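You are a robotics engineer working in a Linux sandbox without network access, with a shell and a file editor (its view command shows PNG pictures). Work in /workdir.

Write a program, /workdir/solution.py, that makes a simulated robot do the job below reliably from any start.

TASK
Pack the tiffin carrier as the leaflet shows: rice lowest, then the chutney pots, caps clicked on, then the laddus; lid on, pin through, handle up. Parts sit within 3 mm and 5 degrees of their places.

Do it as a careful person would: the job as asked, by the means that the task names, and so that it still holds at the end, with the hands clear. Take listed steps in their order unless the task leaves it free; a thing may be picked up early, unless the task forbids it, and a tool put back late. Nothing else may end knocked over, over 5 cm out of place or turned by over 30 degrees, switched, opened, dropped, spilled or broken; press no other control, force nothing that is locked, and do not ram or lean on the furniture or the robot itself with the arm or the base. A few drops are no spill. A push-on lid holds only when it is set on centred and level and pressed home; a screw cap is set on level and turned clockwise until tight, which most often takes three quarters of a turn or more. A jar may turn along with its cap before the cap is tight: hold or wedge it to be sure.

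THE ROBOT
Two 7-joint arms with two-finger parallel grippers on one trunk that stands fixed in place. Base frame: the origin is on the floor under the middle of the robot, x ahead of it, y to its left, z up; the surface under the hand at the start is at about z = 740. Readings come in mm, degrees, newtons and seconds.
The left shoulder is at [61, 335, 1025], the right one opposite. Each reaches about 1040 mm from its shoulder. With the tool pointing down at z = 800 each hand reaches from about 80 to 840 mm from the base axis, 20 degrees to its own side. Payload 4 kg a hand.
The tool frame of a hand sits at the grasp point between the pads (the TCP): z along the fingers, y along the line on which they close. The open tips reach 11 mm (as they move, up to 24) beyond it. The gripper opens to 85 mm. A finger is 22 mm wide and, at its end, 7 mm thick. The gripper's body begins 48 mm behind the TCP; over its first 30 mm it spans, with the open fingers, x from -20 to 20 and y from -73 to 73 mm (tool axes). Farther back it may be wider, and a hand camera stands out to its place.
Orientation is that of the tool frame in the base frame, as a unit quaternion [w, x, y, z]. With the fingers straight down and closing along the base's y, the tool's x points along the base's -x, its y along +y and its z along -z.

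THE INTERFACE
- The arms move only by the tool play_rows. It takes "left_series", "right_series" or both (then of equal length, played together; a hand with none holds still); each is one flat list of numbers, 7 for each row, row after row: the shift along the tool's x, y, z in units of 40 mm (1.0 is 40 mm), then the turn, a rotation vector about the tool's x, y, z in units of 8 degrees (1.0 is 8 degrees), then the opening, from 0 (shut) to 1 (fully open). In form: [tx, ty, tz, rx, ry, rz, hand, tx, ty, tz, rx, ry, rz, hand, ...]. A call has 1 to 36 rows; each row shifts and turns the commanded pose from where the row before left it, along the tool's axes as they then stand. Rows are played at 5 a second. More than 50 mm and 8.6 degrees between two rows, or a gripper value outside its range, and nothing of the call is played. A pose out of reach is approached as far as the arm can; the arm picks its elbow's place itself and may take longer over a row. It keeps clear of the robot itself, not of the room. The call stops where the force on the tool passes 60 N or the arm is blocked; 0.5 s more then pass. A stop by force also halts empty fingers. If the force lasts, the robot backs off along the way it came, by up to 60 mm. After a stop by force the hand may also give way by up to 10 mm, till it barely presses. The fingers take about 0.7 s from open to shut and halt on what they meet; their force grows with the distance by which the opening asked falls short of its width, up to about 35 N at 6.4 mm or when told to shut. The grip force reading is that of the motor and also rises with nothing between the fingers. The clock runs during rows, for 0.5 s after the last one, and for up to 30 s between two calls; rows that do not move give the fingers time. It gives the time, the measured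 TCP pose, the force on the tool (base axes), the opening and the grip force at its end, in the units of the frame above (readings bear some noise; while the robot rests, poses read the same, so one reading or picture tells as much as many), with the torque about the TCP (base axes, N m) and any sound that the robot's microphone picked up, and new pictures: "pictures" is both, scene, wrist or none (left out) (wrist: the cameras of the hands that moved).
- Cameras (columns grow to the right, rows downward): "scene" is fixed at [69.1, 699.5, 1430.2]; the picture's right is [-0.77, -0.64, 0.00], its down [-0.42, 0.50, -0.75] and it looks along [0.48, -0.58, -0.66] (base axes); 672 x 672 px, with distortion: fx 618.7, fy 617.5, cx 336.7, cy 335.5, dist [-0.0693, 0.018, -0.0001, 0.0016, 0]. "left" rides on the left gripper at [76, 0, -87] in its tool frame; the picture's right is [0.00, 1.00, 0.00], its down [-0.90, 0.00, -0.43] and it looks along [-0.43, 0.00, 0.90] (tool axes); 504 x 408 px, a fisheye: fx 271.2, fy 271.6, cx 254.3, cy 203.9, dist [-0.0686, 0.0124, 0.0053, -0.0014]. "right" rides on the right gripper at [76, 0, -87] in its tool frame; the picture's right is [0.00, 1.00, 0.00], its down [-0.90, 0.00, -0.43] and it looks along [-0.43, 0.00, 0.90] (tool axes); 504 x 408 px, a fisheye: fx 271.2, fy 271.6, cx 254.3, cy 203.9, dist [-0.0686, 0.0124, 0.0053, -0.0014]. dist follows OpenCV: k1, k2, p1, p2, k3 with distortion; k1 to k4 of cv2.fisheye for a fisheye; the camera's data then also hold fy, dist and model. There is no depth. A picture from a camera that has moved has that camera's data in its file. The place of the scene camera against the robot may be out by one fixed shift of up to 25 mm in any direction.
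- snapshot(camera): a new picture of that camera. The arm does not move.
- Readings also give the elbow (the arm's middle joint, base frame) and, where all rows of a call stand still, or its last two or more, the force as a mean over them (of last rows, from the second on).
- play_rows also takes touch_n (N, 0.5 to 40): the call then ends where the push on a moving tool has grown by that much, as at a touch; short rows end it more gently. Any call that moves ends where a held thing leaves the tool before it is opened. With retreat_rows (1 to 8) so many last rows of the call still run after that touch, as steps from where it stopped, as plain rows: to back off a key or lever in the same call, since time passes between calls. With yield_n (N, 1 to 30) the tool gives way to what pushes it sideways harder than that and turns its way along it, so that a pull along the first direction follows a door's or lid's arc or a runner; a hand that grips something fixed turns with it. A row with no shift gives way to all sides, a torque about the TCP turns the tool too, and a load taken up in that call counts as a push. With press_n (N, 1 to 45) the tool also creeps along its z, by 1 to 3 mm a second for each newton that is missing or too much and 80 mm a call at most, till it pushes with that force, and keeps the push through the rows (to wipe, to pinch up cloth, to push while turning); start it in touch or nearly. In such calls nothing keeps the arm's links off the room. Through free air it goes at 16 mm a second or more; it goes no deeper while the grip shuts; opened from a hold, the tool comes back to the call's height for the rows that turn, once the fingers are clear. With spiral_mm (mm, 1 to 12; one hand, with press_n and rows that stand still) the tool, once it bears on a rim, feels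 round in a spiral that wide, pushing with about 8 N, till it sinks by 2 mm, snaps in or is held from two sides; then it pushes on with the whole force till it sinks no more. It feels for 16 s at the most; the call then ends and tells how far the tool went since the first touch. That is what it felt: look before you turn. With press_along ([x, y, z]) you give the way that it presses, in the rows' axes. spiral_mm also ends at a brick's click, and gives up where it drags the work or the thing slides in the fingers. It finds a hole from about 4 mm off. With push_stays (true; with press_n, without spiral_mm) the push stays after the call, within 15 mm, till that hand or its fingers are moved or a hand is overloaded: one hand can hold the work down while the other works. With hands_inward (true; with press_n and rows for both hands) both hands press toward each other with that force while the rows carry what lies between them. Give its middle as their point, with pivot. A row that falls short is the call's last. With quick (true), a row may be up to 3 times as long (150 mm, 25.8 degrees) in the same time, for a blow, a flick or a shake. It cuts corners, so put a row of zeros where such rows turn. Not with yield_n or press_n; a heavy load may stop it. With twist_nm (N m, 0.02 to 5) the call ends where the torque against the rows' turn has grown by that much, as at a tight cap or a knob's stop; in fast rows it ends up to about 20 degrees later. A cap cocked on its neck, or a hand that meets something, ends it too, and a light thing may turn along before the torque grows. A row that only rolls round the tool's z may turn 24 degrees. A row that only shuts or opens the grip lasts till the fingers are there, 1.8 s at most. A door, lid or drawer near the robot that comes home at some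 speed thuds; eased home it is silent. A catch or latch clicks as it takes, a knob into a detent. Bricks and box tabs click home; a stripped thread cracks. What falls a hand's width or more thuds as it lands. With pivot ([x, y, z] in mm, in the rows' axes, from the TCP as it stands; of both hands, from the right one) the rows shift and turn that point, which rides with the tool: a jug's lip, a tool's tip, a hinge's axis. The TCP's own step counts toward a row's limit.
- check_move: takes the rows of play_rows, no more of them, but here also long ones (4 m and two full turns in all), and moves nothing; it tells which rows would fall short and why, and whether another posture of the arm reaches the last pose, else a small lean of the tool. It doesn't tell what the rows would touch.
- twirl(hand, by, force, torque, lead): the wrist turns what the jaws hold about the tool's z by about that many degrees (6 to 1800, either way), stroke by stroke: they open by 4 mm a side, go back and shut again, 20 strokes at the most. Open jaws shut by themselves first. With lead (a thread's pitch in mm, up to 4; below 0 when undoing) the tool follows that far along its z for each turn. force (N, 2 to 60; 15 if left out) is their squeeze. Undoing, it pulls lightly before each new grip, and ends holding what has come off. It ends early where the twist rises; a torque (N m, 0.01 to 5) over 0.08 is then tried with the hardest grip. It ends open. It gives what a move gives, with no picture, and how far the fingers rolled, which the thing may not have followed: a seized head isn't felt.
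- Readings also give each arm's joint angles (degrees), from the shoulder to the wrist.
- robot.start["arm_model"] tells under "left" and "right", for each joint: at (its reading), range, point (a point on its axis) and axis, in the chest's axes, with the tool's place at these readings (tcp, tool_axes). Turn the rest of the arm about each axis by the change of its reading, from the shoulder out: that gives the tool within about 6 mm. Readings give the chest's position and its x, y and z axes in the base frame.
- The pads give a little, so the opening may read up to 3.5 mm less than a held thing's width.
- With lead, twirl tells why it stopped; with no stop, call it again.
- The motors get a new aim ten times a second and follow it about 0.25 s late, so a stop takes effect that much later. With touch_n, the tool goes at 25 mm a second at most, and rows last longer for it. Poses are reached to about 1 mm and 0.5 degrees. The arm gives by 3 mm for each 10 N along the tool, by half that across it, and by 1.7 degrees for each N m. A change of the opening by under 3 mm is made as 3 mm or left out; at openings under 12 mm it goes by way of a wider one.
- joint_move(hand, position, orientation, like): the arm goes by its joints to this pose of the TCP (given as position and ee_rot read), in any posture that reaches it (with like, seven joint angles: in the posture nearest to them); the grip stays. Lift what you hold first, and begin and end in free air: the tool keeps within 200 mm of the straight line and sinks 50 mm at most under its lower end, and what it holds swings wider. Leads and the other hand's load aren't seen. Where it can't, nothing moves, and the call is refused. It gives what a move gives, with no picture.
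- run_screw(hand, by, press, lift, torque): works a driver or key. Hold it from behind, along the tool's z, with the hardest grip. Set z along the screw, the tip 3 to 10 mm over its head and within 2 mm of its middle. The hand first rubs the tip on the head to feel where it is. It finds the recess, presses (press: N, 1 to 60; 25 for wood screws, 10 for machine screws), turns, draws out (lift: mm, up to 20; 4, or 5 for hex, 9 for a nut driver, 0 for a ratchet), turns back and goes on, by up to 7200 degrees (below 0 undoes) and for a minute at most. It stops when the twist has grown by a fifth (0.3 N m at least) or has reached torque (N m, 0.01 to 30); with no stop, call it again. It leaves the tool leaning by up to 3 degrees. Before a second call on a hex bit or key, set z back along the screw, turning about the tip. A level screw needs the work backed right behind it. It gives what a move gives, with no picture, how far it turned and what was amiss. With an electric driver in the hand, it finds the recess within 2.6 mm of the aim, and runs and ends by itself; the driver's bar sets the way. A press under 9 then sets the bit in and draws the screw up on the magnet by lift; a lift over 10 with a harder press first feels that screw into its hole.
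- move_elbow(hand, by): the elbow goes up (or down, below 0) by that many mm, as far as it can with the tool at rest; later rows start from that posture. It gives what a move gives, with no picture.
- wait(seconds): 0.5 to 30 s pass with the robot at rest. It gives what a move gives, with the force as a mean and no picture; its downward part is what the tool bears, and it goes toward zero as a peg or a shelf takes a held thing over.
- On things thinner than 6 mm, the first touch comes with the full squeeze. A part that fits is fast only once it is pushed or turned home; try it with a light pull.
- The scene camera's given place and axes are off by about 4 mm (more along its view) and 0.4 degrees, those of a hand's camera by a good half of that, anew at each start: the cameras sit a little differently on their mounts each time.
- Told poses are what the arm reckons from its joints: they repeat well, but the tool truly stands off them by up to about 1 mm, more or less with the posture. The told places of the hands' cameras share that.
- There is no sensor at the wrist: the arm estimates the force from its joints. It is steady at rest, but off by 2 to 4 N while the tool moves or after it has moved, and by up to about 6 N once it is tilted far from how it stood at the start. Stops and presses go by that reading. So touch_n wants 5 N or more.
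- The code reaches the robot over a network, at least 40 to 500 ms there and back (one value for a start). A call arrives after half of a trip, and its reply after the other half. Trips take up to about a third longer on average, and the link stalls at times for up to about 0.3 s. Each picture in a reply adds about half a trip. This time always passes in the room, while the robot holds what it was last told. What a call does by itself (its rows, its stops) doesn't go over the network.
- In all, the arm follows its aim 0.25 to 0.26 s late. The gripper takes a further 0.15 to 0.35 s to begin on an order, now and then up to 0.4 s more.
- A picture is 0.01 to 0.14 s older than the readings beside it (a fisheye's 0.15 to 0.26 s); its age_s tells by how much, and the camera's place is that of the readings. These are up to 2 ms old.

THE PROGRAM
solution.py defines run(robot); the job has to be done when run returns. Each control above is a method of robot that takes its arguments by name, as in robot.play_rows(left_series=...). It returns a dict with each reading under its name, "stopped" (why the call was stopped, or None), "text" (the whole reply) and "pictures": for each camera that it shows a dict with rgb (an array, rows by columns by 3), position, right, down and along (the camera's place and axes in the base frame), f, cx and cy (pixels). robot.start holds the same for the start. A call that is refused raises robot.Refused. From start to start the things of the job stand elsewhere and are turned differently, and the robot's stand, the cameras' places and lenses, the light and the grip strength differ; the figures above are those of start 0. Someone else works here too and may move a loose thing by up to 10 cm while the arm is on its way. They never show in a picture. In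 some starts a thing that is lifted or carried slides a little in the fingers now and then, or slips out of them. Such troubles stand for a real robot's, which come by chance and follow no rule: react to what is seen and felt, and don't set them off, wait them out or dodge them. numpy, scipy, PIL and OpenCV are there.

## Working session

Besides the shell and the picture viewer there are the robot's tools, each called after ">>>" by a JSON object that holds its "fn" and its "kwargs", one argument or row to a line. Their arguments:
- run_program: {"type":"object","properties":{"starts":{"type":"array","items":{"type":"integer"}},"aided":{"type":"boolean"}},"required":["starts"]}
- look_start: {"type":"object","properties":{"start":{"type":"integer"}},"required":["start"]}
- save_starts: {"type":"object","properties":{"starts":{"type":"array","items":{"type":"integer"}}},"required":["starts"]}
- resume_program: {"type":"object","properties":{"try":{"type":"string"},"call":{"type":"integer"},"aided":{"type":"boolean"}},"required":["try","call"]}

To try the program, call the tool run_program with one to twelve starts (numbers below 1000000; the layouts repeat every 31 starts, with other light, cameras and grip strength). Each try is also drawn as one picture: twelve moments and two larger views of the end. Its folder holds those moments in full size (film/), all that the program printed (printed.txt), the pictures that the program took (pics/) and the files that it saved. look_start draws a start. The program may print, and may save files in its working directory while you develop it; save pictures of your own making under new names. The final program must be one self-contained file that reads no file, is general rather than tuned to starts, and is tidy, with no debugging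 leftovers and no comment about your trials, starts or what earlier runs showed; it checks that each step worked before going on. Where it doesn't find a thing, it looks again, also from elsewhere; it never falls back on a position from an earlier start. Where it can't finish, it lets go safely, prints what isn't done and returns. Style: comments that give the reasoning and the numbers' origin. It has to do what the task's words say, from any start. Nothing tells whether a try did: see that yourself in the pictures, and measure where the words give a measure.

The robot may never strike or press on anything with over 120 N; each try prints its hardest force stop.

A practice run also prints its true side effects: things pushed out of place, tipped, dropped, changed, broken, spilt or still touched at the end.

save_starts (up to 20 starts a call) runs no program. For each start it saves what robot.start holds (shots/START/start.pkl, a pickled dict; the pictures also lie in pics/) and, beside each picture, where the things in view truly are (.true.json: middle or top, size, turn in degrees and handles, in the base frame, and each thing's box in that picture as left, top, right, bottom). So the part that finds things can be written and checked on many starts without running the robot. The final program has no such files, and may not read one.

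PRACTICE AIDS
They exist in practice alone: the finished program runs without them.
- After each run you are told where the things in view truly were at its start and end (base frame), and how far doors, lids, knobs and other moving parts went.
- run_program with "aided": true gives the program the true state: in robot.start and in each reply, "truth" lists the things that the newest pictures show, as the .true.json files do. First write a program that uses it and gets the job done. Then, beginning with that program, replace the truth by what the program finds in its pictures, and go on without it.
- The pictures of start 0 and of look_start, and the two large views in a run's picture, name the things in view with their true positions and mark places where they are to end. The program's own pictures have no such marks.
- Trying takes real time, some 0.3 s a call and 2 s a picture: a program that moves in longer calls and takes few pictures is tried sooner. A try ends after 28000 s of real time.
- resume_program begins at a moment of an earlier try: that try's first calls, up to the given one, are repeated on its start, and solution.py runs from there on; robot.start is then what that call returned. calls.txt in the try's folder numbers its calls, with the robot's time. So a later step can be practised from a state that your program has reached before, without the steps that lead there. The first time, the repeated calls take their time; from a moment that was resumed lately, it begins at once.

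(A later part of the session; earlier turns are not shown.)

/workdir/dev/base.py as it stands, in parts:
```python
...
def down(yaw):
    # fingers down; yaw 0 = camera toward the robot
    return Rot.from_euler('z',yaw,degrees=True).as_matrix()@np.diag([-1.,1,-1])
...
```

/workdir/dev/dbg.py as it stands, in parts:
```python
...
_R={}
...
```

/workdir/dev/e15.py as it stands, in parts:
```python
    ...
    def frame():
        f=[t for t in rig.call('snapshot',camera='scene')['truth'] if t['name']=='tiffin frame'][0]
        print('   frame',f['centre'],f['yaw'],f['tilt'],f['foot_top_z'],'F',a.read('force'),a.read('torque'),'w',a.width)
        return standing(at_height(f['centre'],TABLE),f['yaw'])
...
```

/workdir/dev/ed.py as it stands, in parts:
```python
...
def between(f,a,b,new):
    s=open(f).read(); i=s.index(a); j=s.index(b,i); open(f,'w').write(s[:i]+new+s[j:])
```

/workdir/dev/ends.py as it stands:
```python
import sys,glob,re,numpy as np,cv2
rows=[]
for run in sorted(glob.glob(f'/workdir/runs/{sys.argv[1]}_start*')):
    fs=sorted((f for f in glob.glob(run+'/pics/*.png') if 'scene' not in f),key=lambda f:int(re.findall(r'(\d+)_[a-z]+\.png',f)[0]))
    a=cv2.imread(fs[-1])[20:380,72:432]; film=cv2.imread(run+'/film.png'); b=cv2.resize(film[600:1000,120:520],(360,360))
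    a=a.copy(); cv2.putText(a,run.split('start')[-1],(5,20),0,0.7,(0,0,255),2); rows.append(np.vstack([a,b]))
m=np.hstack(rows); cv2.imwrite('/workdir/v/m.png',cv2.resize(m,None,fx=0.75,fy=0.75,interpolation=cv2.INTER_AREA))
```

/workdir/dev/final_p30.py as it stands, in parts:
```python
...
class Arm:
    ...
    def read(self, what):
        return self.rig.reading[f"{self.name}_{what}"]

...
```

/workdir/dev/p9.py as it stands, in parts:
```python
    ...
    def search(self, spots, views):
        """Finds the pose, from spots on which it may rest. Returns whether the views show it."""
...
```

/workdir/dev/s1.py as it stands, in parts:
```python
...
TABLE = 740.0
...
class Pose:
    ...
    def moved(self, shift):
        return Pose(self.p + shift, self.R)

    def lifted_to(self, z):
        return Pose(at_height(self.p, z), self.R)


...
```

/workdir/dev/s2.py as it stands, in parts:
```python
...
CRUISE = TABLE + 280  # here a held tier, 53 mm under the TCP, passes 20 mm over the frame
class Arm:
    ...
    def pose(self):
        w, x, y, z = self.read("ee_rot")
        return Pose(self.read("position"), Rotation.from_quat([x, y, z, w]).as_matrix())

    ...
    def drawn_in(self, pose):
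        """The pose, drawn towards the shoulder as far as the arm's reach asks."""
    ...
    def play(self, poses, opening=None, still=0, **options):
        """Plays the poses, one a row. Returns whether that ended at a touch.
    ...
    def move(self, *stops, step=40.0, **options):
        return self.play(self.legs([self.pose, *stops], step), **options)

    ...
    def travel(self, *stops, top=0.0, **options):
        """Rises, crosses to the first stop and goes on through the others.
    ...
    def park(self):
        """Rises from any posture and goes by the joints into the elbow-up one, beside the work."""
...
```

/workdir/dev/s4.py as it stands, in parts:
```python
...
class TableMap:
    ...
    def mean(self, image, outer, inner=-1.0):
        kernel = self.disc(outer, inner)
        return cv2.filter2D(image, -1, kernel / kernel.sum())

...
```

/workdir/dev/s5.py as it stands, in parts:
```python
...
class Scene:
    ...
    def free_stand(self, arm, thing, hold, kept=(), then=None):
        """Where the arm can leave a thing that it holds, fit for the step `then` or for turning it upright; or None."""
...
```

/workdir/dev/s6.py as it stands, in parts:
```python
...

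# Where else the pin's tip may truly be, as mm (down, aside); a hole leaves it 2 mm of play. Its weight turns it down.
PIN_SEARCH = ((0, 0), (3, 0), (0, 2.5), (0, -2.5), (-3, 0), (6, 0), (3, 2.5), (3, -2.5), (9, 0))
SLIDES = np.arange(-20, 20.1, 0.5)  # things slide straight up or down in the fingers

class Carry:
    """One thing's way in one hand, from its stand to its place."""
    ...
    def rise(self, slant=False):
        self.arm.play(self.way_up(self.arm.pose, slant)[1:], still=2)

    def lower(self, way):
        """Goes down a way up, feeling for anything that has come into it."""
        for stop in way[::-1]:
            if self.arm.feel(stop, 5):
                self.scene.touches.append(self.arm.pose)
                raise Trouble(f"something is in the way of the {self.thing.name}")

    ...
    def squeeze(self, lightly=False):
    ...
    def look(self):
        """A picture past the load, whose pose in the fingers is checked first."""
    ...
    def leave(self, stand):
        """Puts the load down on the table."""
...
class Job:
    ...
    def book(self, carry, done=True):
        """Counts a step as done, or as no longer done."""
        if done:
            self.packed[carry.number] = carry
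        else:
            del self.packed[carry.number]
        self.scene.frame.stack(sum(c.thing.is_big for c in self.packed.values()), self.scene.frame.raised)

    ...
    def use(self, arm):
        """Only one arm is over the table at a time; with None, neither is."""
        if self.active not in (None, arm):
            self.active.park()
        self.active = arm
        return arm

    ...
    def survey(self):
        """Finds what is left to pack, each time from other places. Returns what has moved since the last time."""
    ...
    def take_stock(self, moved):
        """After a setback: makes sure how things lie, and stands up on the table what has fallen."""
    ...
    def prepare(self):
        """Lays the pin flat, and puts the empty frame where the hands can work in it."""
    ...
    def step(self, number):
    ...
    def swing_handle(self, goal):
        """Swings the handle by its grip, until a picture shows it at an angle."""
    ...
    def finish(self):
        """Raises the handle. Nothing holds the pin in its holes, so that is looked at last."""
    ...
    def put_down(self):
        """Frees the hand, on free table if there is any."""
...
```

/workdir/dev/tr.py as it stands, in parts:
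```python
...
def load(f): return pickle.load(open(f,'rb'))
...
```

View /workdir/runs/061_start1360/film.png

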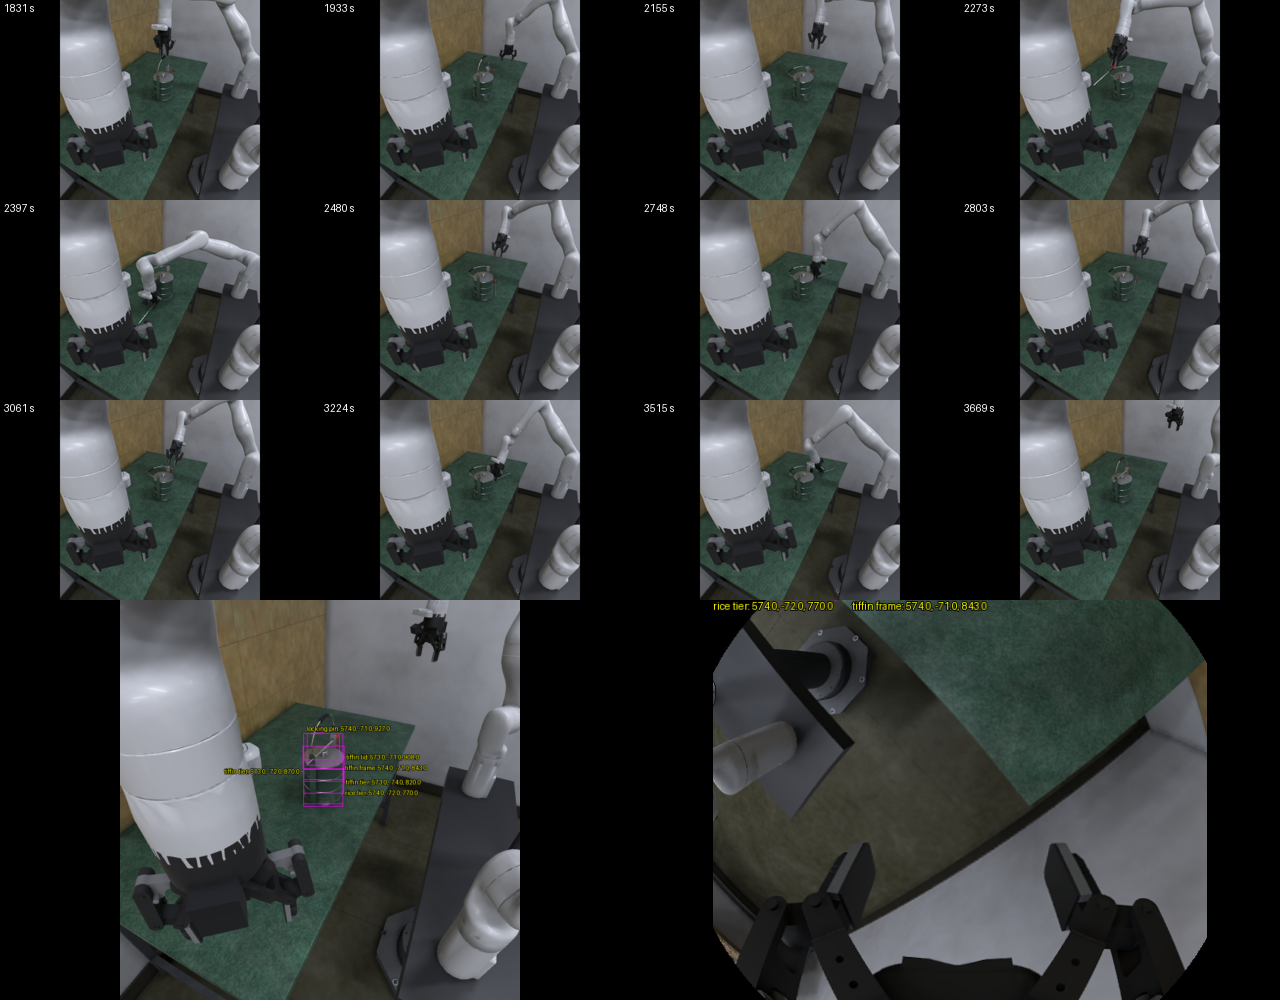

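```bash
cd /workdir/runs/061_start1360; python3 - <<'E'
import glob,pickle,numpy as np
last=None
for f in sorted(glob.glob('v*.pkl')):
    d=pickle.load(open(f,'rb')); T=d['truth'] or []
    F=[t for t in T if t['name']=='tiffin frame']; ts=sorted((t for t in T if t['name'] in('tiffin tier','rice tier','tiffin lid')),key=lambda t:t['centre'][2])
    if F and len(ts)==4:
        c=np.array(F[0]['centre'][:2]); r=[tuple(int(v) for v in np.array(t['centre'][:2])-c) for t in ts]
        key=(tuple(c),tuple(r))
        if last is None or np.abs(np.array(r)-last[1]).max()>0 or np.abs(c-last[0]).max()>1: print(f,c,r,d['ctx'].get('who',[''])[-2:]); last=(c,np.array(r))
E
grep -E "tipping" dev.txt | cut -c1-120
```

```text
v006.pkl [572. -93.] [(0, 0), (-1, 0), (-1, 0), (-1, -1)] ['survey', 'sweep']
v133.pkl [571. -95.] [(1, 0), (0, -1), (0, 0), (0, 2)] ['h', 'look']
v160.pkl [571. -95.] [(1, 0), (0, -1), (0, 1), (0, 0)] ['h', 'overview']
v257.pkl [571. -95.] [(1, 0), (0, 0), (0, 1), (0, 0)] ['step', '_thr']
v552.pkl [ 571. -100.] [(0, -1), (-1, -2), (-1, -1), (-1, 1)] ['h', 'look']
v697.pkl [572. -91.] [(0, 0), (-1, -2), (-1, 0), (-1, 1)] ['h', 'look']
v706.pkl [572. -80.] [(0, -1), (-1, -2), (-1, -1), (-1, 1)] ['h', 'look']
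v708.pkl [572. -72.] [(1, -1), (0, -2), (0, -1), (0, 0)] ['h', 'look']
v753.pkl [574. -71.] [(0, -1), (-1, -3), (-1, -1), (-1, 0)] ['h', 'overview']
#695   tipping 0.0 F[-0.9  0.6  1.4] pin [187.1   2.8 190. ] yaw1.0 tilt86 ftilt0
#697   tipping 3.4 F[1.6 0.5 1.4] pin [178.1   0.2 191. ] yaw0.0 tilt86 ftilt0
#704   tipping 0.1 F[-0.7  0.5  1.8] pin [186.1   0.5 193. ] yaw0.0 tilt86 ftilt0
#706   tipping 2.2 F[-0.   0.3  2.7] pin [178.1  -0.8 192. ] yaw0.0 tilt86 ftilt0
#708   tipping 3.8 F[3.6 1.9 2.3] pin [178.1  -0.8 192. ] yaw0.0 tilt86 ftilt0
#715   tipping -0.0 F[-1.5  0.7  1.1] pin [186.1   0.5 189. ] yaw-1.0 tilt86 ftilt0
#717   tipping 0.0 F[-1.3  0.5  1.2] pin [168.1   0.9 190. ] yaw-1.0 tilt86 ftilt0
#719   tipping -0.0 F[-0.9  0.7  0.7] pin [157.1   0.5 190. ] yaw-1.0 tilt86 ftilt0
#721   tipping -0.2 F[-1.  -0.2  2.3] pin [ 39.    0.4 189. ] yaw-1.0 tilt86 ftilt0
#723   tipping -0.2 F[-1.3 -0.1  1.4] pin [ 21.    0.7 189. ] yaw-1.0 tilt86 ftilt0
#725   tipping -0.0 F[-1.7  0.7  0.6] pin [ 11.   -0.6 189. ] yaw-1.0 tilt86 ftilt0
```

```bash
cd /workdir/runs; python3 - <<'E'
import glob,re,pickle,numpy as np,os
rows=[]
for f in sorted(glob.glob('0[3456][0-9]_*/dev.txt')):
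    if int(f[:3])<33: continue
    L=open(f).read().split('\n')
    for i,l in enumerate(L):
        if ' thread pin' in l:
            for m in L[i+1:]:
                if 'inspect' in m or 'TROUBLE' in m or 'overview' in m: break
                g=re.search(r'#(\d+) +tipping',m)
                if g:
                    p=os.path.dirname(f)+f'/v{int(g[1]):03d}.pkl'
                    if os.path.exists(p):
                        d=pickle.load(open(p,'rb')); t=[t for t in d['truth'] or [] if t['name']=='locking pin']
                        if t:
                            t=t[0]; head=d['p']+d['R']@d['ctx']['in_hand'][0]; ax=d['R']@d['ctx']['in_hand'][1][:,0]
                            mid=head+91.5*ax; side=np.cross([0,0,1],ax)
                            e=t['centre']-mid
                            print(f[:14],d['hand'][0],'zmid',round(mid[2]-740,1),'e side %.1f z %.1f'%(e@side,e[2]),'tilt',t['tilt'],'ext',t['foot_top_z'][1]-t['foot_top_z'][0],'yaw %.1f'%((t['yaw']+180-np.degrees(np.arctan2(ax[1],ax[0]))+180)%360-180))
                            rows.append([e@side,e[2],mid[2]-740])
                    break
r=np.array(rows); print(r.mean(0),r.std(0))
E
```

```text
033_start1/dev r zmid 189.3 e side -0.2 z 0.7 tilt 94 ext 21.0 yaw -0.2
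033_start3/dev r zmid 187.9 e side -0.5 z 1.1 tilt 95 ext 19.0 yaw -0.4
033_start5/dev r zmid 188.7 e side 0.4 z 0.3 tilt 94 ext 21.0 yaw 0.5
033_start7/dev r zmid 187.9 e side -0.2 z 1.1 tilt 95 ext 20.0 yaw 0.1
035_start19/de r zmid 188.4 e side 0.2 z 0.6 tilt 95 ext 20.0 yaw 0.2
035_start20/de r zmid 188.1 e side 0.0 z 0.9 tilt 94 ext 19.0 yaw -0.4
035_start22/de r zmid 190.4 e side 0.7 z 0.6 tilt 5 ext 23.0 yaw -0.5
035_start23/de r zmid 188.6 e side -0.1 z 0.4 tilt 50 ext 25.0 yaw -0.6
036_start11/de r zmid 188.7 e side -0.8 z 0.3 tilt 95 ext 19.0 yaw -0.0
036_start11/de r zmid 189.2 e side 0.0 z 0.8 tilt 95 ext 21.0 yaw -0.4
036_start12/de r zmid 189.2 e side -0.7 z 0.8 tilt 95 ext 20.0 yaw -0.4
036_start24/de r zmid 188.3 e side 1.2 z 0.7 tilt 94 ext 20.0 yaw 0.7
036_start27/de r zmid 188.4 e side 0.2 z 1.6 tilt 5 ext 23.0 yaw 0.2
036_start27/de r zmid 189.4 e side -0.3 z 0.6 tilt 5 ext 20.0 yaw -0.3
036_start28/de r zmid 189.3 e side 0.0 z -0.3 tilt 95 ext 20.0 yaw 0.3
037_start14/de r zmid 188.7 e side -0.9 z 0.3 tilt 130 ext 24.0 yaw -0.4
037_start16/de r zmid 188.9 e side 1.0 z 1.1 tilt 94 ext 20.0 yaw -0.0
037_start17/de r zmid 188.5 e side 0.1 z 0.5 tilt 94 ext 19.0 yaw -0.1
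037_start21/de r zmid 188.7 e side 0.4 z 0.3 tilt 4 ext 19.0 yaw 0.9
037_start25/de r zmid 189.0 e side -0.3 z 0.0 tilt 4 ext 21.0 yaw -0.3
037_start29/de r zmid 188.5 e side -0.4 z 1.5 tilt 95 ext 20.0 yaw -0.3
051_start1037/ r zmid 189.8 e side 0.6 z 0.2 tilt 86 ext 19.0 yaw 0.4
051_start1135/ r zmid 188.4 e side -0.1 z 1.6 tilt 4 ext 20.0 yaw 0.2
051_start1232/ r zmid 189.9 e side -0.9 z 1.1 tilt 50 ext 27.0 yaw -0.4
051_start27/de r zmid 188.7 e side 0.4 z 0.3 tilt 4 ext 21.0 yaw 0.5
051_start28/de r zmid 188.3 e side 0.2 z 0.7 tilt 95 ext 20.0 yaw -0.4
051_start29/de r zmid 188.5 e side 0.1 z 0.5 tilt 94 ext 19.0 yaw -0.1
059_start1360/ r zmid 188.6 e side -0.7 z 1.4 tilt 5 ext 19.0 yaw -0.1
059_start1360/ r zmid 188.6 e side -0.8 z 2.4 tilt 5 ext 21.0 yaw -0.3
059_start1360/ r zmid 187.8 e side -0.4 z 1.2 tilt 4 ext 19.0 yaw 0.4
059_start1360/ r zmid 188.4 e side -0.6 z 0.6 tilt 4 ext 19.0 yaw 0.1
059_start1360/ r zmid 189.1 e side -0.3 z 0.9 tilt 140 ext 26.0 yaw -0.4
059_start1360/ r zmid 189.5 e side -0.2 z 1.5 tilt 140 ext 27.0 yaw -0.5
060_start1360/ r zmid 189.8 e side -0.3 z 0.2 tilt 5 ext 20.0 yaw -0.4
061_start1360/ r zmid 188.1 e side -0.3 z 1.9 tilt 86 ext 22.0 yaw -0.0
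[-9.16246832e-02  8.19238719e-01  1.88780761e+02] [0.51171932 0.57394934 0.59629355]
```

```bash
cd /workdir/dev; python3 - <<'E'
from ed import *
between('s6.py',"# Where else the pin's tip may truly be","SLIDES =",'''# Where the pin's tip may truly be, as mm (down, aside); a hole leaves it 2 mm of play. Bearing on the upright's top
# turns it up by 1.5 mm, and its weight turns it down.
PIN_SEARCH = ((-1.5, 0), (-1.5, 2.5), (-1.5, -2.5), (1.5, 0), (-4.5, 0), (4.5, 0), (1.5, 2.5), (1.5, -2.5), (7.5, 0))
''')
open('/workdir/dev/e32.py','w').write('''

# three tiers and the lid, then the pin again and again
def unpin(j):
    c=j.packed[14]; arm=j.use(c.arm); frame=j.scene.frame
    start=(frame.pose@c.grasp.moved(c.seen)).lifted_to(TABLE+c.aim[2]+c.hold.tool.p[2])
    arm.travel(arm.drawn_in(start.lifted_to(CRUISE)),opening=c.hold.release)
    arm.move(start.moved(53*Z)); c.lower([start]); c.squeeze(); c.first=arm.look(); c.in_hand=c.taken
    j.book(c,False); j.scene.loose.append(c.thing); c.number=None; j.carry=c
    arm.move(arm.pose.moved(195*frame.pose.R[:,0]),step=8,still=2); c.rise()
    c.leave(j.scene.free_stand(arm,c.thing,c.hold,then=14) or c.source)
_tries=[]
_sf=Carry.sight_frame
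def _sf2(self,R):
    if self.thing.shape=='pin': _tries[-1]+=1
    return _sf(self,R)
Carry.sight_frame=_sf2
def run(robot):
    j=Job(robot)
    for arm in j.arms: arm.park()
    for k in range(8):
        try:
            j.put_down(); j.take_stock(j.survey()); j.prepare()
            for n in (0,1,8,13):
                if n not in j.packed: j.step(n)
            while len(_tries)<5:
                if 14 in j.packed: unpin(j)
                _tries.append(0); j.step(14)
            for n in range(15): j.packed.setdefault(n,j.packed[0]) if n<13 else 0
            j.finish()
            break
        except Trouble as e: print(e)
    print(_tries,j.finished,_R.get(14)); j.use(None)
''')
E
bash mk2.sh s1.py s2.py s3.py s4.py s5.py s6.py dbg.py e32.py; python3 lint.py
```

```text
undefined set()
unused {'_'}
self attrs set()
lines 2431 long []
```

>>> {"fn": "run_program", "kwargs": {
  "starts": [1360,19,27,22,1498,1135],
  "aided": true
}}

```text
start 1360: the program ran to its end; ended at 1385 s after 562 calls; force stops 0; side effects: none; picture: runs/062_start1360/film.png
truly, at the start (base frame, mm): tiffin frame middle [548.0, -117.0, 843.0], turned -172.0 degrees; rice tier middle [454.0, 57.0, 767.0], turned -90.0 degrees; tiffin tier middle [735.0, 76.0, 767.0], turned -107.0 degrees; tiffin tier middle [679.0, 286.0, 767.0], turned -115.0 degrees; chutney pot middle [419.0, -270.0, 755.0], turned 159.0 degrees; chutney pot middle [597.0, -279.0, 755.0], turned 145.0 degrees; chutney pot middle [471.0, -426.0, 755.0], turned -82.0 degrees; laddu middle [416.0, -104.0, 759.0], turned 34.0 degrees; laddu middle [415.0, -191.0, 759.0], turned -68.0 degrees; laddu middle [395.0, -461.0, 759.0], turned 64.0 degrees; laddu middle [710.0, -496.0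, 759.0], turned -168.0 degrees; tiffin lid middle [480.0, 283.0, 755.0], turned -97.0 degrees; locking pin middle [760.0, -141.0, 746.0], turned -84.0 degrees; blue pot cap middle [720.0, -210.0, 745.0], turned 111.0 degrees; blue pot cap middle [590.0, -581.0, 745.0], turned 158.0 degrees; blue pot cap middle [797.0, -376.0, 745.0], turned -97.0 degrees
truly, at the end (base frame, mm): tiffin frame middle [573.0, -95.0, 843.0], turned -91.0 degrees; rice tier middle [573.0, -96.0, 770.0], turned -158.0 degrees; tiffin tier middle [572.0, -95.0, 870.0], turned -82.0 degrees; tiffin tier middle [573.0, -96.0, 820.0], turned -7.0 degrees; chutney pot middle [419.0, -270.0, 755.0], turned 159.0 degrees; chutney pot middle [597.0, -279.0, 755.0], turned 145.0 degrees; chutney pot middle [471.0, -426.0, 755.0], turned -82.0 degrees; laddu middle [416.0, -104.0, 759.0], turned 34.0 degrees; laddu middle [415.0, -191.0, 759.0], turned -68.0 degrees; laddu middle [395.0, -461.0, 759.0], turned 64.0 degrees; laddu middle [710.0, -496.0, 759.0], turned -168.0 degrees; tiffin lid middle [572.0, -95.0, 908.0], turned 154.0 degrees; locking pin middle [572.0, -95.0, 927.0], turned -91.0 degrees; blue pot cap middle [720.0, -210.0, 745.0], turned 111.0 degrees; blue pot cap middle [590.0, -581.0, 745.0], turned 158.0 degrees; blue pot cap middle [797.0, -376.0, 745.0], turned -97.0 degrees
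the right arm was stopped in row 6 (right hand): the held thing left the tool
[0, 1, 1, 3, 1] True pin1.0

start 19: the program ran to its end; ended at 1567 s after 635 calls; force stops 0; side effects: none; picture: runs/062_start19/film.png
truly, at the start (base frame, mm): tiffin frame middle [536.0, 0.0, 843.0], turned 0.0 degrees; rice tier middle [475.0, 174.0, 767.0], turned -80.0 degrees; tiffin tier middle [682.0, 184.0, 767.0], turned -85.0 degrees; tiffin tier middle [649.0, 376.0, 767.0], turned -100.0 degrees; chutney pot middle [436.0, -124.0, 755.0], turned 177.0 degrees; chutney pot middle [612.0, -402.0, 755.0], turned 158.0 degrees; chutney pot middle [438.0, -389.0, 755.0], turned 132.0 degrees; laddu middle [489.0, -477.0, 759.0], turned 91.0 degrees; laddu middle [720.0, -69.0, 759.0], turned -122.0 degrees; laddu middle [600.0, -140.0, 759.0], turned 160.0 degrees; laddu middle [852.0, -141.0, 759.0], turned -75.0 degrees; tiffin lid middle [463.0, 365.0, 755.0], turned -86.0 degrees; locking pin middle [540.0, -266.0, 746.0], turned 20.0 degrees; blue pot cap middle [678.0, 6.0, 745.0], turned -172.0 degrees; blue pot cap middle [467.0, -247.0, 745.0], turned -76.0 degrees; blue pot cap middle [528.0, -362.0, 745.0], turned -110.0 degrees
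truly, at the end (base frame, mm): tiffin frame middle [526.0, -10.0, 843.0], turned -70.0 degrees; tiffin tier middle [525.0, -10.0, 870.0], turned 64.0 degrees; chutney pot middle [436.0, -124.0, 755.0], turned 177.0 degrees; chutney pot middle [612.0, -402.0, 755.0], turned 158.0 degrees; chutney pot middle [438.0, -389.0, 755.0], turned 132.0 degrees; laddu middle [489.0, -477.0, 759.0], turned 91.0 degrees; laddu middle [720.0, -69.0, 759.0], turned -122.0 degrees; laddu middle [600.0, -140.0, 759.0], turned 160.0 degrees; laddu middle [852.0, -141.0, 759.0], turned -75.0 degrees; tiffin lid middle [525.0, -10.0, 908.0], turned -100.0 degrees; locking pin middle [527.0, -10.0, 927.0], turned -69.0 degrees; blue pot cap middle [678.0, 6.0, 745.0], turned -172.0 degrees; blue pot cap middle [467.0, -247.0, 745.0], turned -76.0 degrees; blue pot cap middle [528.0, -362.0, 745.0], turned -110.0 degrees
the rice tier is no longer where it was
the left arm was stopped in row 5 (left hand): the held thing left the tool
the left arm was stopped in row 7 (left hand): the held thing left the tool
[1, 1, 1, 1, 1] True pin1.0

start 27: the program ran to its end; ended at 1291 s after 482 calls; force stops 0; side effects: none; picture: runs/062_start27/film.png
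truly, at the start (base frame, mm): tiffin frame middle [548.0, -117.0, 843.0], turned -172.0 degrees; rice tier middle [453.0, 57.0, 767.0], turned -90.0 degrees; tiffin tier middle [734.0, 77.0, 767.0], turned -107.0 degrees; tiffin tier middle [679.0, 287.0, 767.0], turned -115.0 degrees; chutney pot middle [419.0, -269.0, 755.0], turned 159.0 degrees; chutney pot middle [597.0, -279.0, 755.0], turned 145.0 degrees; chutney pot middle [471.0, -426.0, 755.0], turned -82.0 degrees; laddu middle [416.0, -104.0, 759.0], turned 34.0 degrees; laddu middle [415.0, -191.0, 759.0], turned -68.0 degrees; laddu middle [395.0, -461.0, 759.0], turned 64.0 degrees; laddu middle [710.0, -496.0, 759.0], turned -168.0 degrees; tiffin lid middle [480.0, 283.0, 755.0], turned -97.0 degrees; locking pin middle [760.0, -141.0, 746.0], turned -84.0 degrees; blue pot cap middle [720.0, -210.0, 745.0], turned 111.0 degrees; blue pot cap middle [590.0, -581.0, 745.0], turned 158.0 degrees; blue pot cap middle [797.0, -376.0, 745.0], turned -97.0 degrees
truly, at the end (base frame, mm): tiffin frame middle [573.0, -115.0, 843.0], turned -92.0 degrees; rice tier middle [572.0, -115.0, 770.0], turned -158.0 degrees; tiffin tier middle [572.0, -114.0, 870.0], turned -79.0 degrees; tiffin tier middle [573.0, -114.0, 820.0], turned -4.0 degrees; chutney pot middle [419.0, -269.0, 755.0], turned 159.0 degrees; chutney pot middle [597.0, -279.0, 755.0], turned 145.0 degrees; chutney pot middle [471.0, -426.0, 755.0], turned -82.0 degrees; laddu middle [416.0, -104.0, 759.0], turned 34.0 degrees; laddu middle [415.0, -191.0, 759.0], turned -68.0 degrees; laddu middle [395.0, -461.0, 759.0], turned 64.0 degrees; laddu middle [710.0, -496.0, 759.0], turned -168.0 degrees; tiffin lid middle [572.0,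 -115.0, 908.0], turned 153.0 degrees; locking pin middle [572.0, -116.0, 927.0], turned -92.0 degrees; blue pot cap middle [720.0, -210.0, 745.0], turned 111.0 degrees; blue pot cap middle [590.0, -581.0, 745.0], turned 158.0 degrees; blue pot cap middle [797.0, -376.0, 745.0], turned -97.0 degrees
truly, parts that move: tiffin handle turns from -100 (shut) to 0 (open) degrees: -100 at the start, -100 to -100 on the way, -100 at the end
[1, 1, 1, 1, 1] True pin1.4

start 22: the program ran to its end; ended at 1431 s after 574 calls; force stops 0; side effects: none; picture: runs/062_start22/film.png
truly, at the start (base frame, mm): tiffin frame middle [559.0, -74.0, 843.0], turned 176.0 degrees; rice tier middle [477.0, 135.0, 767.0], turned -74.0 degrees; tiffin tier middle [657.0, 145.0, 767.0], turned -96.0 degrees; tiffin tier middle [652.0, 329.0, 767.0], turned -83.0 degrees; chutney pot middle [424.0, -48.0, 755.0], turned -117.0 degrees; chutney pot middle [461.0, -562.0, 755.0], turned 169.0 degrees; chutney pot middle [514.0, -402.0, 755.0], turned -105.0 degrees; laddu middle [592.0, -242.0, 759.0], turned -90.0 degrees; laddu middle [740.0, -59.0, 759.0], turned -100.0 degrees; laddu middle [737.0, -131.0, 759.0], turned 105.0 degrees; laddu middle [660.0, -530.0, 759.0], turned 22.0 degrees; tiffin lid middle [474.0, 344.0, 755.0], turned -89.0 degrees; locking pin middle [789.0, -448.0, 757.0], turned -175.0 degrees; blue pot cap middle [487.0, -202.0, 745.0], turned 127.0 degrees; blue pot cap middle [543.0, -566.0, 745.0], turned 63.0 degrees; blue pot cap middle [768.0, -432.0, 746.0], turned -101.0 degrees
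truly, at the end (base frame, mm): tiffin frame middle [575.0, -52.0, 843.0], turned -83.0 degrees; rice tier middle [575.0, -52.0, 770.0], turned -146.0 degrees; tiffin tier middle [575.0, -52.0, 820.0], turned -120.0 degrees; tiffin tier middle [574.0, -52.0, 870.0], turned 56.0 degrees; chutney pot middle [424.0, -48.0, 755.0], turned -117.0 degrees; chutney pot middle [461.0, -562.0, 755.0], turned 169.0 degrees; chutney pot middle [514.0, -402.0, 755.0], turned -105.0 degrees; laddu middle [592.0, -242.0, 759.0], turned -90.0 degrees; laddu middle [740.0, -59.0, 759.0], turned -100.0 degrees; laddu middle [737.0, -131.0, 759.0], turned 105.0 degrees; laddu middle [660.0, -530.0, 759.0], turned 22.0 degrees; tiffin lid middle [574.0, -52.0, 908.0], turned -117.0 degrees; locking pin middle [575.0, -51.0, 927.0], turned -82.0 degrees; blue pot cap middle [487.0, -202.0, 745.0], turned 127.0 degrees; blue pot cap middle [543.0, -566.0, 745.0], turned 63.0 degrees; blue pot cap middle [768.0, -432.0, 745.0], turned -101.0 degrees
the tier has slid in the fingers
the right arm was stopped in row 6 (right hand): the held thing left the tool
[1, 0, 1, 1, 1] True pin1.0

start 1498: the program ran to its end; ended at 1790 s after 616 calls; force stops 0; side effects: none; picture: runs/062_start1498/film.png
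truly, at the start (base frame, mm): tiffin frame middle [489.0, -414.0, 843.0], turned -134.0 degrees; rice tier middle [560.0, -253.0, 767.0], turned -138.0 degrees; tiffin tier middle [717.0, -372.0, 767.0], turned -133.0 degrees; tiffin tier middle [849.0, -227.0, 767.0], turned -130.0 degrees; chutney pot middle [380.0, -650.0, 755.0], turned -13.0 degrees; chutney pot middle [292.0, -418.0, 755.0], turned -48.0 degrees; chutney pot middle [460.0, -597.0, 755.0], turned -34.0 degrees; laddu middle [630.0, -497.0, 759.0], turned 35.0 degrees; laddu middle [376.0, -358.0, 759.0], turned 167.0 degrees; laddu middle [279.0, -600.0, 759.0], turned -54.0 degrees; laddu middle [208.0, -534.0, 759.0], turned 101.0 degrees; tiffin lid middle [702.0, -129.0, 755.0], turned -131.0 degrees; locking pin middle [552.0, -804.0, 750.0], turned 129.0 degrees; blue pot cap middle [393.0, -521.0, 745.0], turned 132.0 degrees; blue pot cap middle [280.0, -789.0, 745.0], turned -145.0 degrees; blue pot cap middle [191.0, -663.0, 745.0], turned 16.0 degrees
truly, at the end (base frame, mm): tiffin frame middle [495.0, -445.0, 843.0], turned -124.0 degrees; rice tier middle [496.0, -444.0, 770.0], turned -3.0 degrees; tiffin tier middle [495.0, -445.0, 820.0], turned -87.0 degrees; tiffin tier middle [495.0, -444.0, 870.0], turned -130.0 degrees; chutney pot middle [380.0, -650.0, 755.0], turned -13.0 degrees; chutney pot middle [292.0, -418.0, 755.0], turned -48.0 degrees; chutney pot middle [460.0, -597.0, 755.0], turned -34.0 degrees; laddu middle [630.0, -497.0, 759.0], turned 35.0 degrees; laddu middle [376.0, -358.0, 759.0], turned 167.0 degrees; laddu middle [279.0, -600.0, 759.0], turned -54.0 degrees; laddu middle [208.0, -534.0, 759.0], turned 101.0 degrees; tiffin lid middle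 [495.0, -444.0, 908.0], turned 51.0 degrees; locking pin middle [494.0, -445.0, 927.0], turned -124.0 degrees; blue pot cap middle [393.0, -521.0, 745.0], turned 132.0 degrees; blue pot cap middle [280.0, -789.0, 745.0], turned -145.0 degrees; blue pot cap middle [191.0, -663.0, 745.0], turned 16.0 degrees
truly, parts that move: tiffin handle turns from -100 (shut) to 0 (open) degrees: -100 at the start, -100 to 0.8 on the way, 0.8 at the end
the right arm was stopped in row 8 (right hand): the held thing left the tool
the right arm was stopped in row 7 (right hand): the held thing left the tool
[1, 1, 1, 1, 1] True pin1.0

start 1135: the program ran to its end; ended at 1390 s after 485 calls; force stops 0; side effects: none; picture: runs/062_start1135/film.png
truly, at the start (base frame, mm): tiffin frame middle [536.0, 0.0, 843.0], turned 0.0 degrees; rice tier middle [475.0, 174.0, 767.0], turned -80.0 degrees; tiffin tier middle [682.0, 184.0, 767.0], turned -85.0 degrees; tiffin tier middle [649.0, 376.0, 767.0], turned -100.0 degrees; chutney pot middle [436.0, -124.0, 755.0], turned 177.0 degrees; chutney pot middle [612.0, -402.0, 755.0], turned 158.0 degrees; chutney pot middle [438.0, -389.0, 755.0], turned 132.0 degrees; laddu middle [489.0, -477.0, 759.0], turned 91.0 degrees; laddu middle [720.0, -69.0, 759.0], turned -122.0 degrees; laddu middle [600.0, -140.0, 759.0], turned 160.0 degrees; laddu middle [852.0, -141.0, 759.0], turned -75.0 degrees; tiffin lid middle [463.0, 365.0, 755.0], turned -86.0 degrees; locking pin middle [540.0, -266.0, 746.0], turned 20.0 degrees; blue pot cap middle [678.0, 6.0, 745.0], turned -172.0 degrees; blue pot cap middle [467.0, -247.0, 745.0], turned -76.0 degrees; blue pot cap middle [528.0, -362.0, 745.0], turned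 -110.0 degrees
truly, at the end (base frame, mm): tiffin frame middle [511.0, -11.0, 843.0], turned -61.0 degrees; rice tier middle [510.0, -12.0, 770.0], turned -83.0 degrees; chutney pot middle [436.0, -124.0, 755.0], turned 177.0 degrees; chutney pot middle [612.0, -402.0, 755.0], turned 158.0 degrees; chutney pot middle [438.0, -389.0, 755.0], turned 132.0 degrees; laddu middle [489.0, -477.0, 759.0], turned 91.0 degrees; laddu middle [720.0, -69.0, 759.0], turned -122.0 degrees; laddu middle [600.0, -140.0, 759.0], turned 160.0 degrees; laddu middle [852.0, -141.0, 759.0], turned -75.0 degrees; tiffin lid middle [511.0, -13.0, 908.0], turned -93.0 degrees; locking pin middle [510.0, -12.0, 927.0], turned -61.0 degrees; blue pot cap middle [678.0, 6.0, 745.0], turned -172.0 degrees; blue pot cap middle [467.0, -247.0, 745.0], turned -76.0 degrees; blue pot cap middle [528.0, -362.0, 745.0], turned -110.0 degrees
[1, 1, 1, 1, 1] True pin1.4
```

```bash
cd /workdir/runs/062_start27; tail -22 dev.txt | cut -c1-170; cd ../../dev; python3 ends.py 062; grep -h -E "find_handle" ../runs/062_*/dev.txt | awk '{print $3}' | tr '\n' ' '
```

```text
#459   look load e[-0.2  1.4  0.5]/0.3d w16.4 slid0.0 head11
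#459   tipping 0.5 F[ 0.5  1.  -0.6] pin [ 21.    0.7 188. ] yaw0.0 tilt5 ftilt0
#461   look load e[ 0.3  1.5 -0.4]/0.3d w16.4 slid0.0 head11
#461   tipping 0.5 F[ 1.4  2.2 -1.6] pin [ 10.   -0.7 189. ] yaw0.0 tilt5 ftilt0
#466   fit frame h281 s0.37 d[-0.4 -0.5  0. ] e[-0.4 -0.2  0.5]/-0.0d 
#466   overview cam[  0.9   0.8 385.6] yaw-90 lean20
#466   inspect 14 seen[ 0.7 -0. ] TRUE pin off[1. 0.] foot-9.5 tilt0
#466   fit lid h281 s0.49 d[0.4 0.  0. ] e[-0.4 -0.5 -0.4] 
#466   inspect 13 seen[ 0.3 -0. ] TRUE lid off[0. 0.] foot0.4 tilt0
#466   inspect 14 seen[ 0.7 -0. ] TRUE pin off[1. 0.] foot-9.5 tilt0
#466 finish  t=1245
#466 swing_handle  t=1245
#468   find_handle -10.0
#468   fit frame h344 s0.38 d[0.1 0.4 0. ] e[-0.6  0.2  0.5]/-0.1d 
#468   overview cam[  1.6   1.2 449.3] yaw-90 lean20
#478   find_handle 91.0
#478   fit frame h345 s0.33 d[-0.1 -0.1  0. ] e[-1.2 -0.2  0.5]/-0.3d 
#478   overview cam[  0.9  -2.  449.7] yaw-90 lean20
#480   find_handle 91.0
#480   fit frame h345 s0.33 d[-0.1 -0.1  0. ] e[-1.4 -0.4  0.5]/0.2d 
#480   overview cam[  1.5   1.5 449.5] yaw-91 lean20
#480   inspect 14 seen[ 0.5 -0. ] TRUE pin off[ 1. -1.] foot-9.5 tilt0
-10.0 91.0 91.0 -10.0 91.0 91.0 -10.0 90.0 90.0 -9.0 91.0 91.0 -9.0 91.0 91.0 91.0 -10.0 91.0 91.0 
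```

View /workdir/v/m.png

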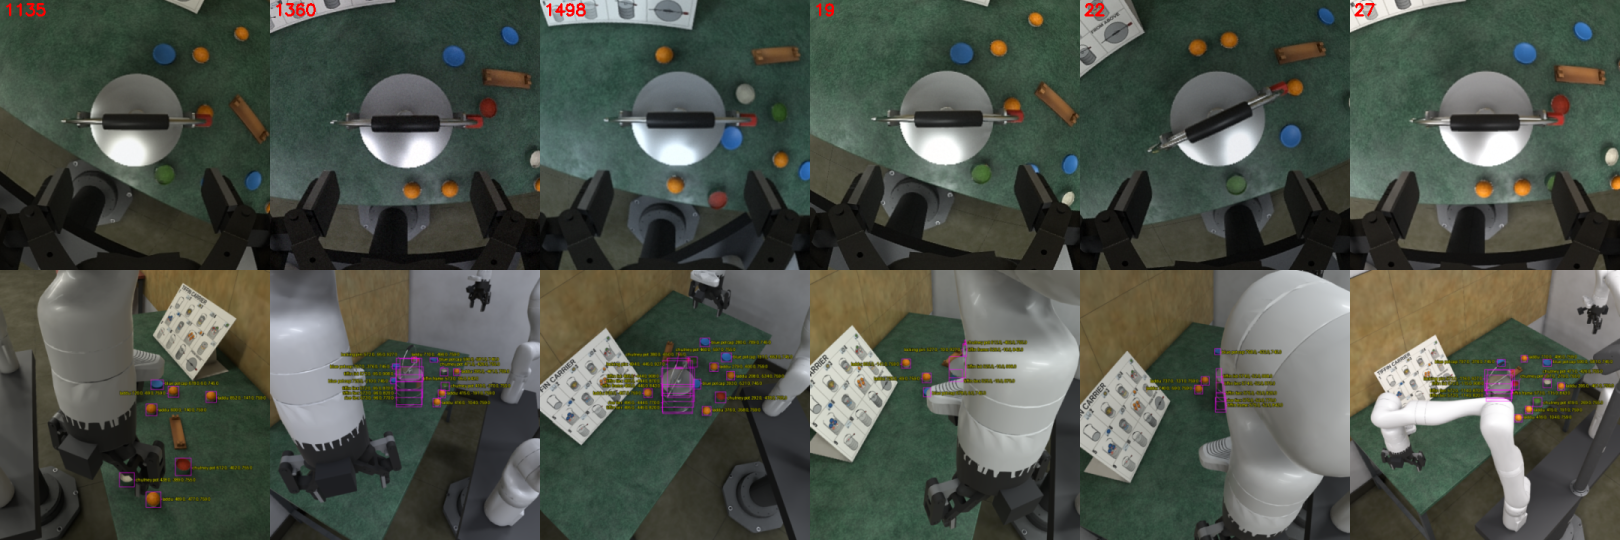

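```bash
cd /workdir/runs; python3 - <<'E'
import glob,pickle
for d in sorted(glob.glob('062_*')):
    out=[]
    for f in sorted(glob.glob(d+'/v*.pkl'))[::-1][:3]:
        T=pickle.load(open(f,'rb'))['truth'] or []
        out+=[(f[-8:-4],t['now']) for t in T if t['name']=='tiffin handle']
    print(d,out)
E
cd /workdir/dev; bash mk2.sh s1.py s2.py s3.py s4.py s5.py s6.py; python3 lint.py; cp ../solution.py final_p34.py; grep -c "DEV ONLY" ../solution.py
```

```text
062_start1135 []
062_start1360 []
062_start1498 [('v614', 0.8), ('v612', 0.8), ('v602', -100.0)]
062_start19 []
062_start22 []
062_start27 []
undefined set()
unused {'_'}
self attrs set()
lines 2429 long []
0
```

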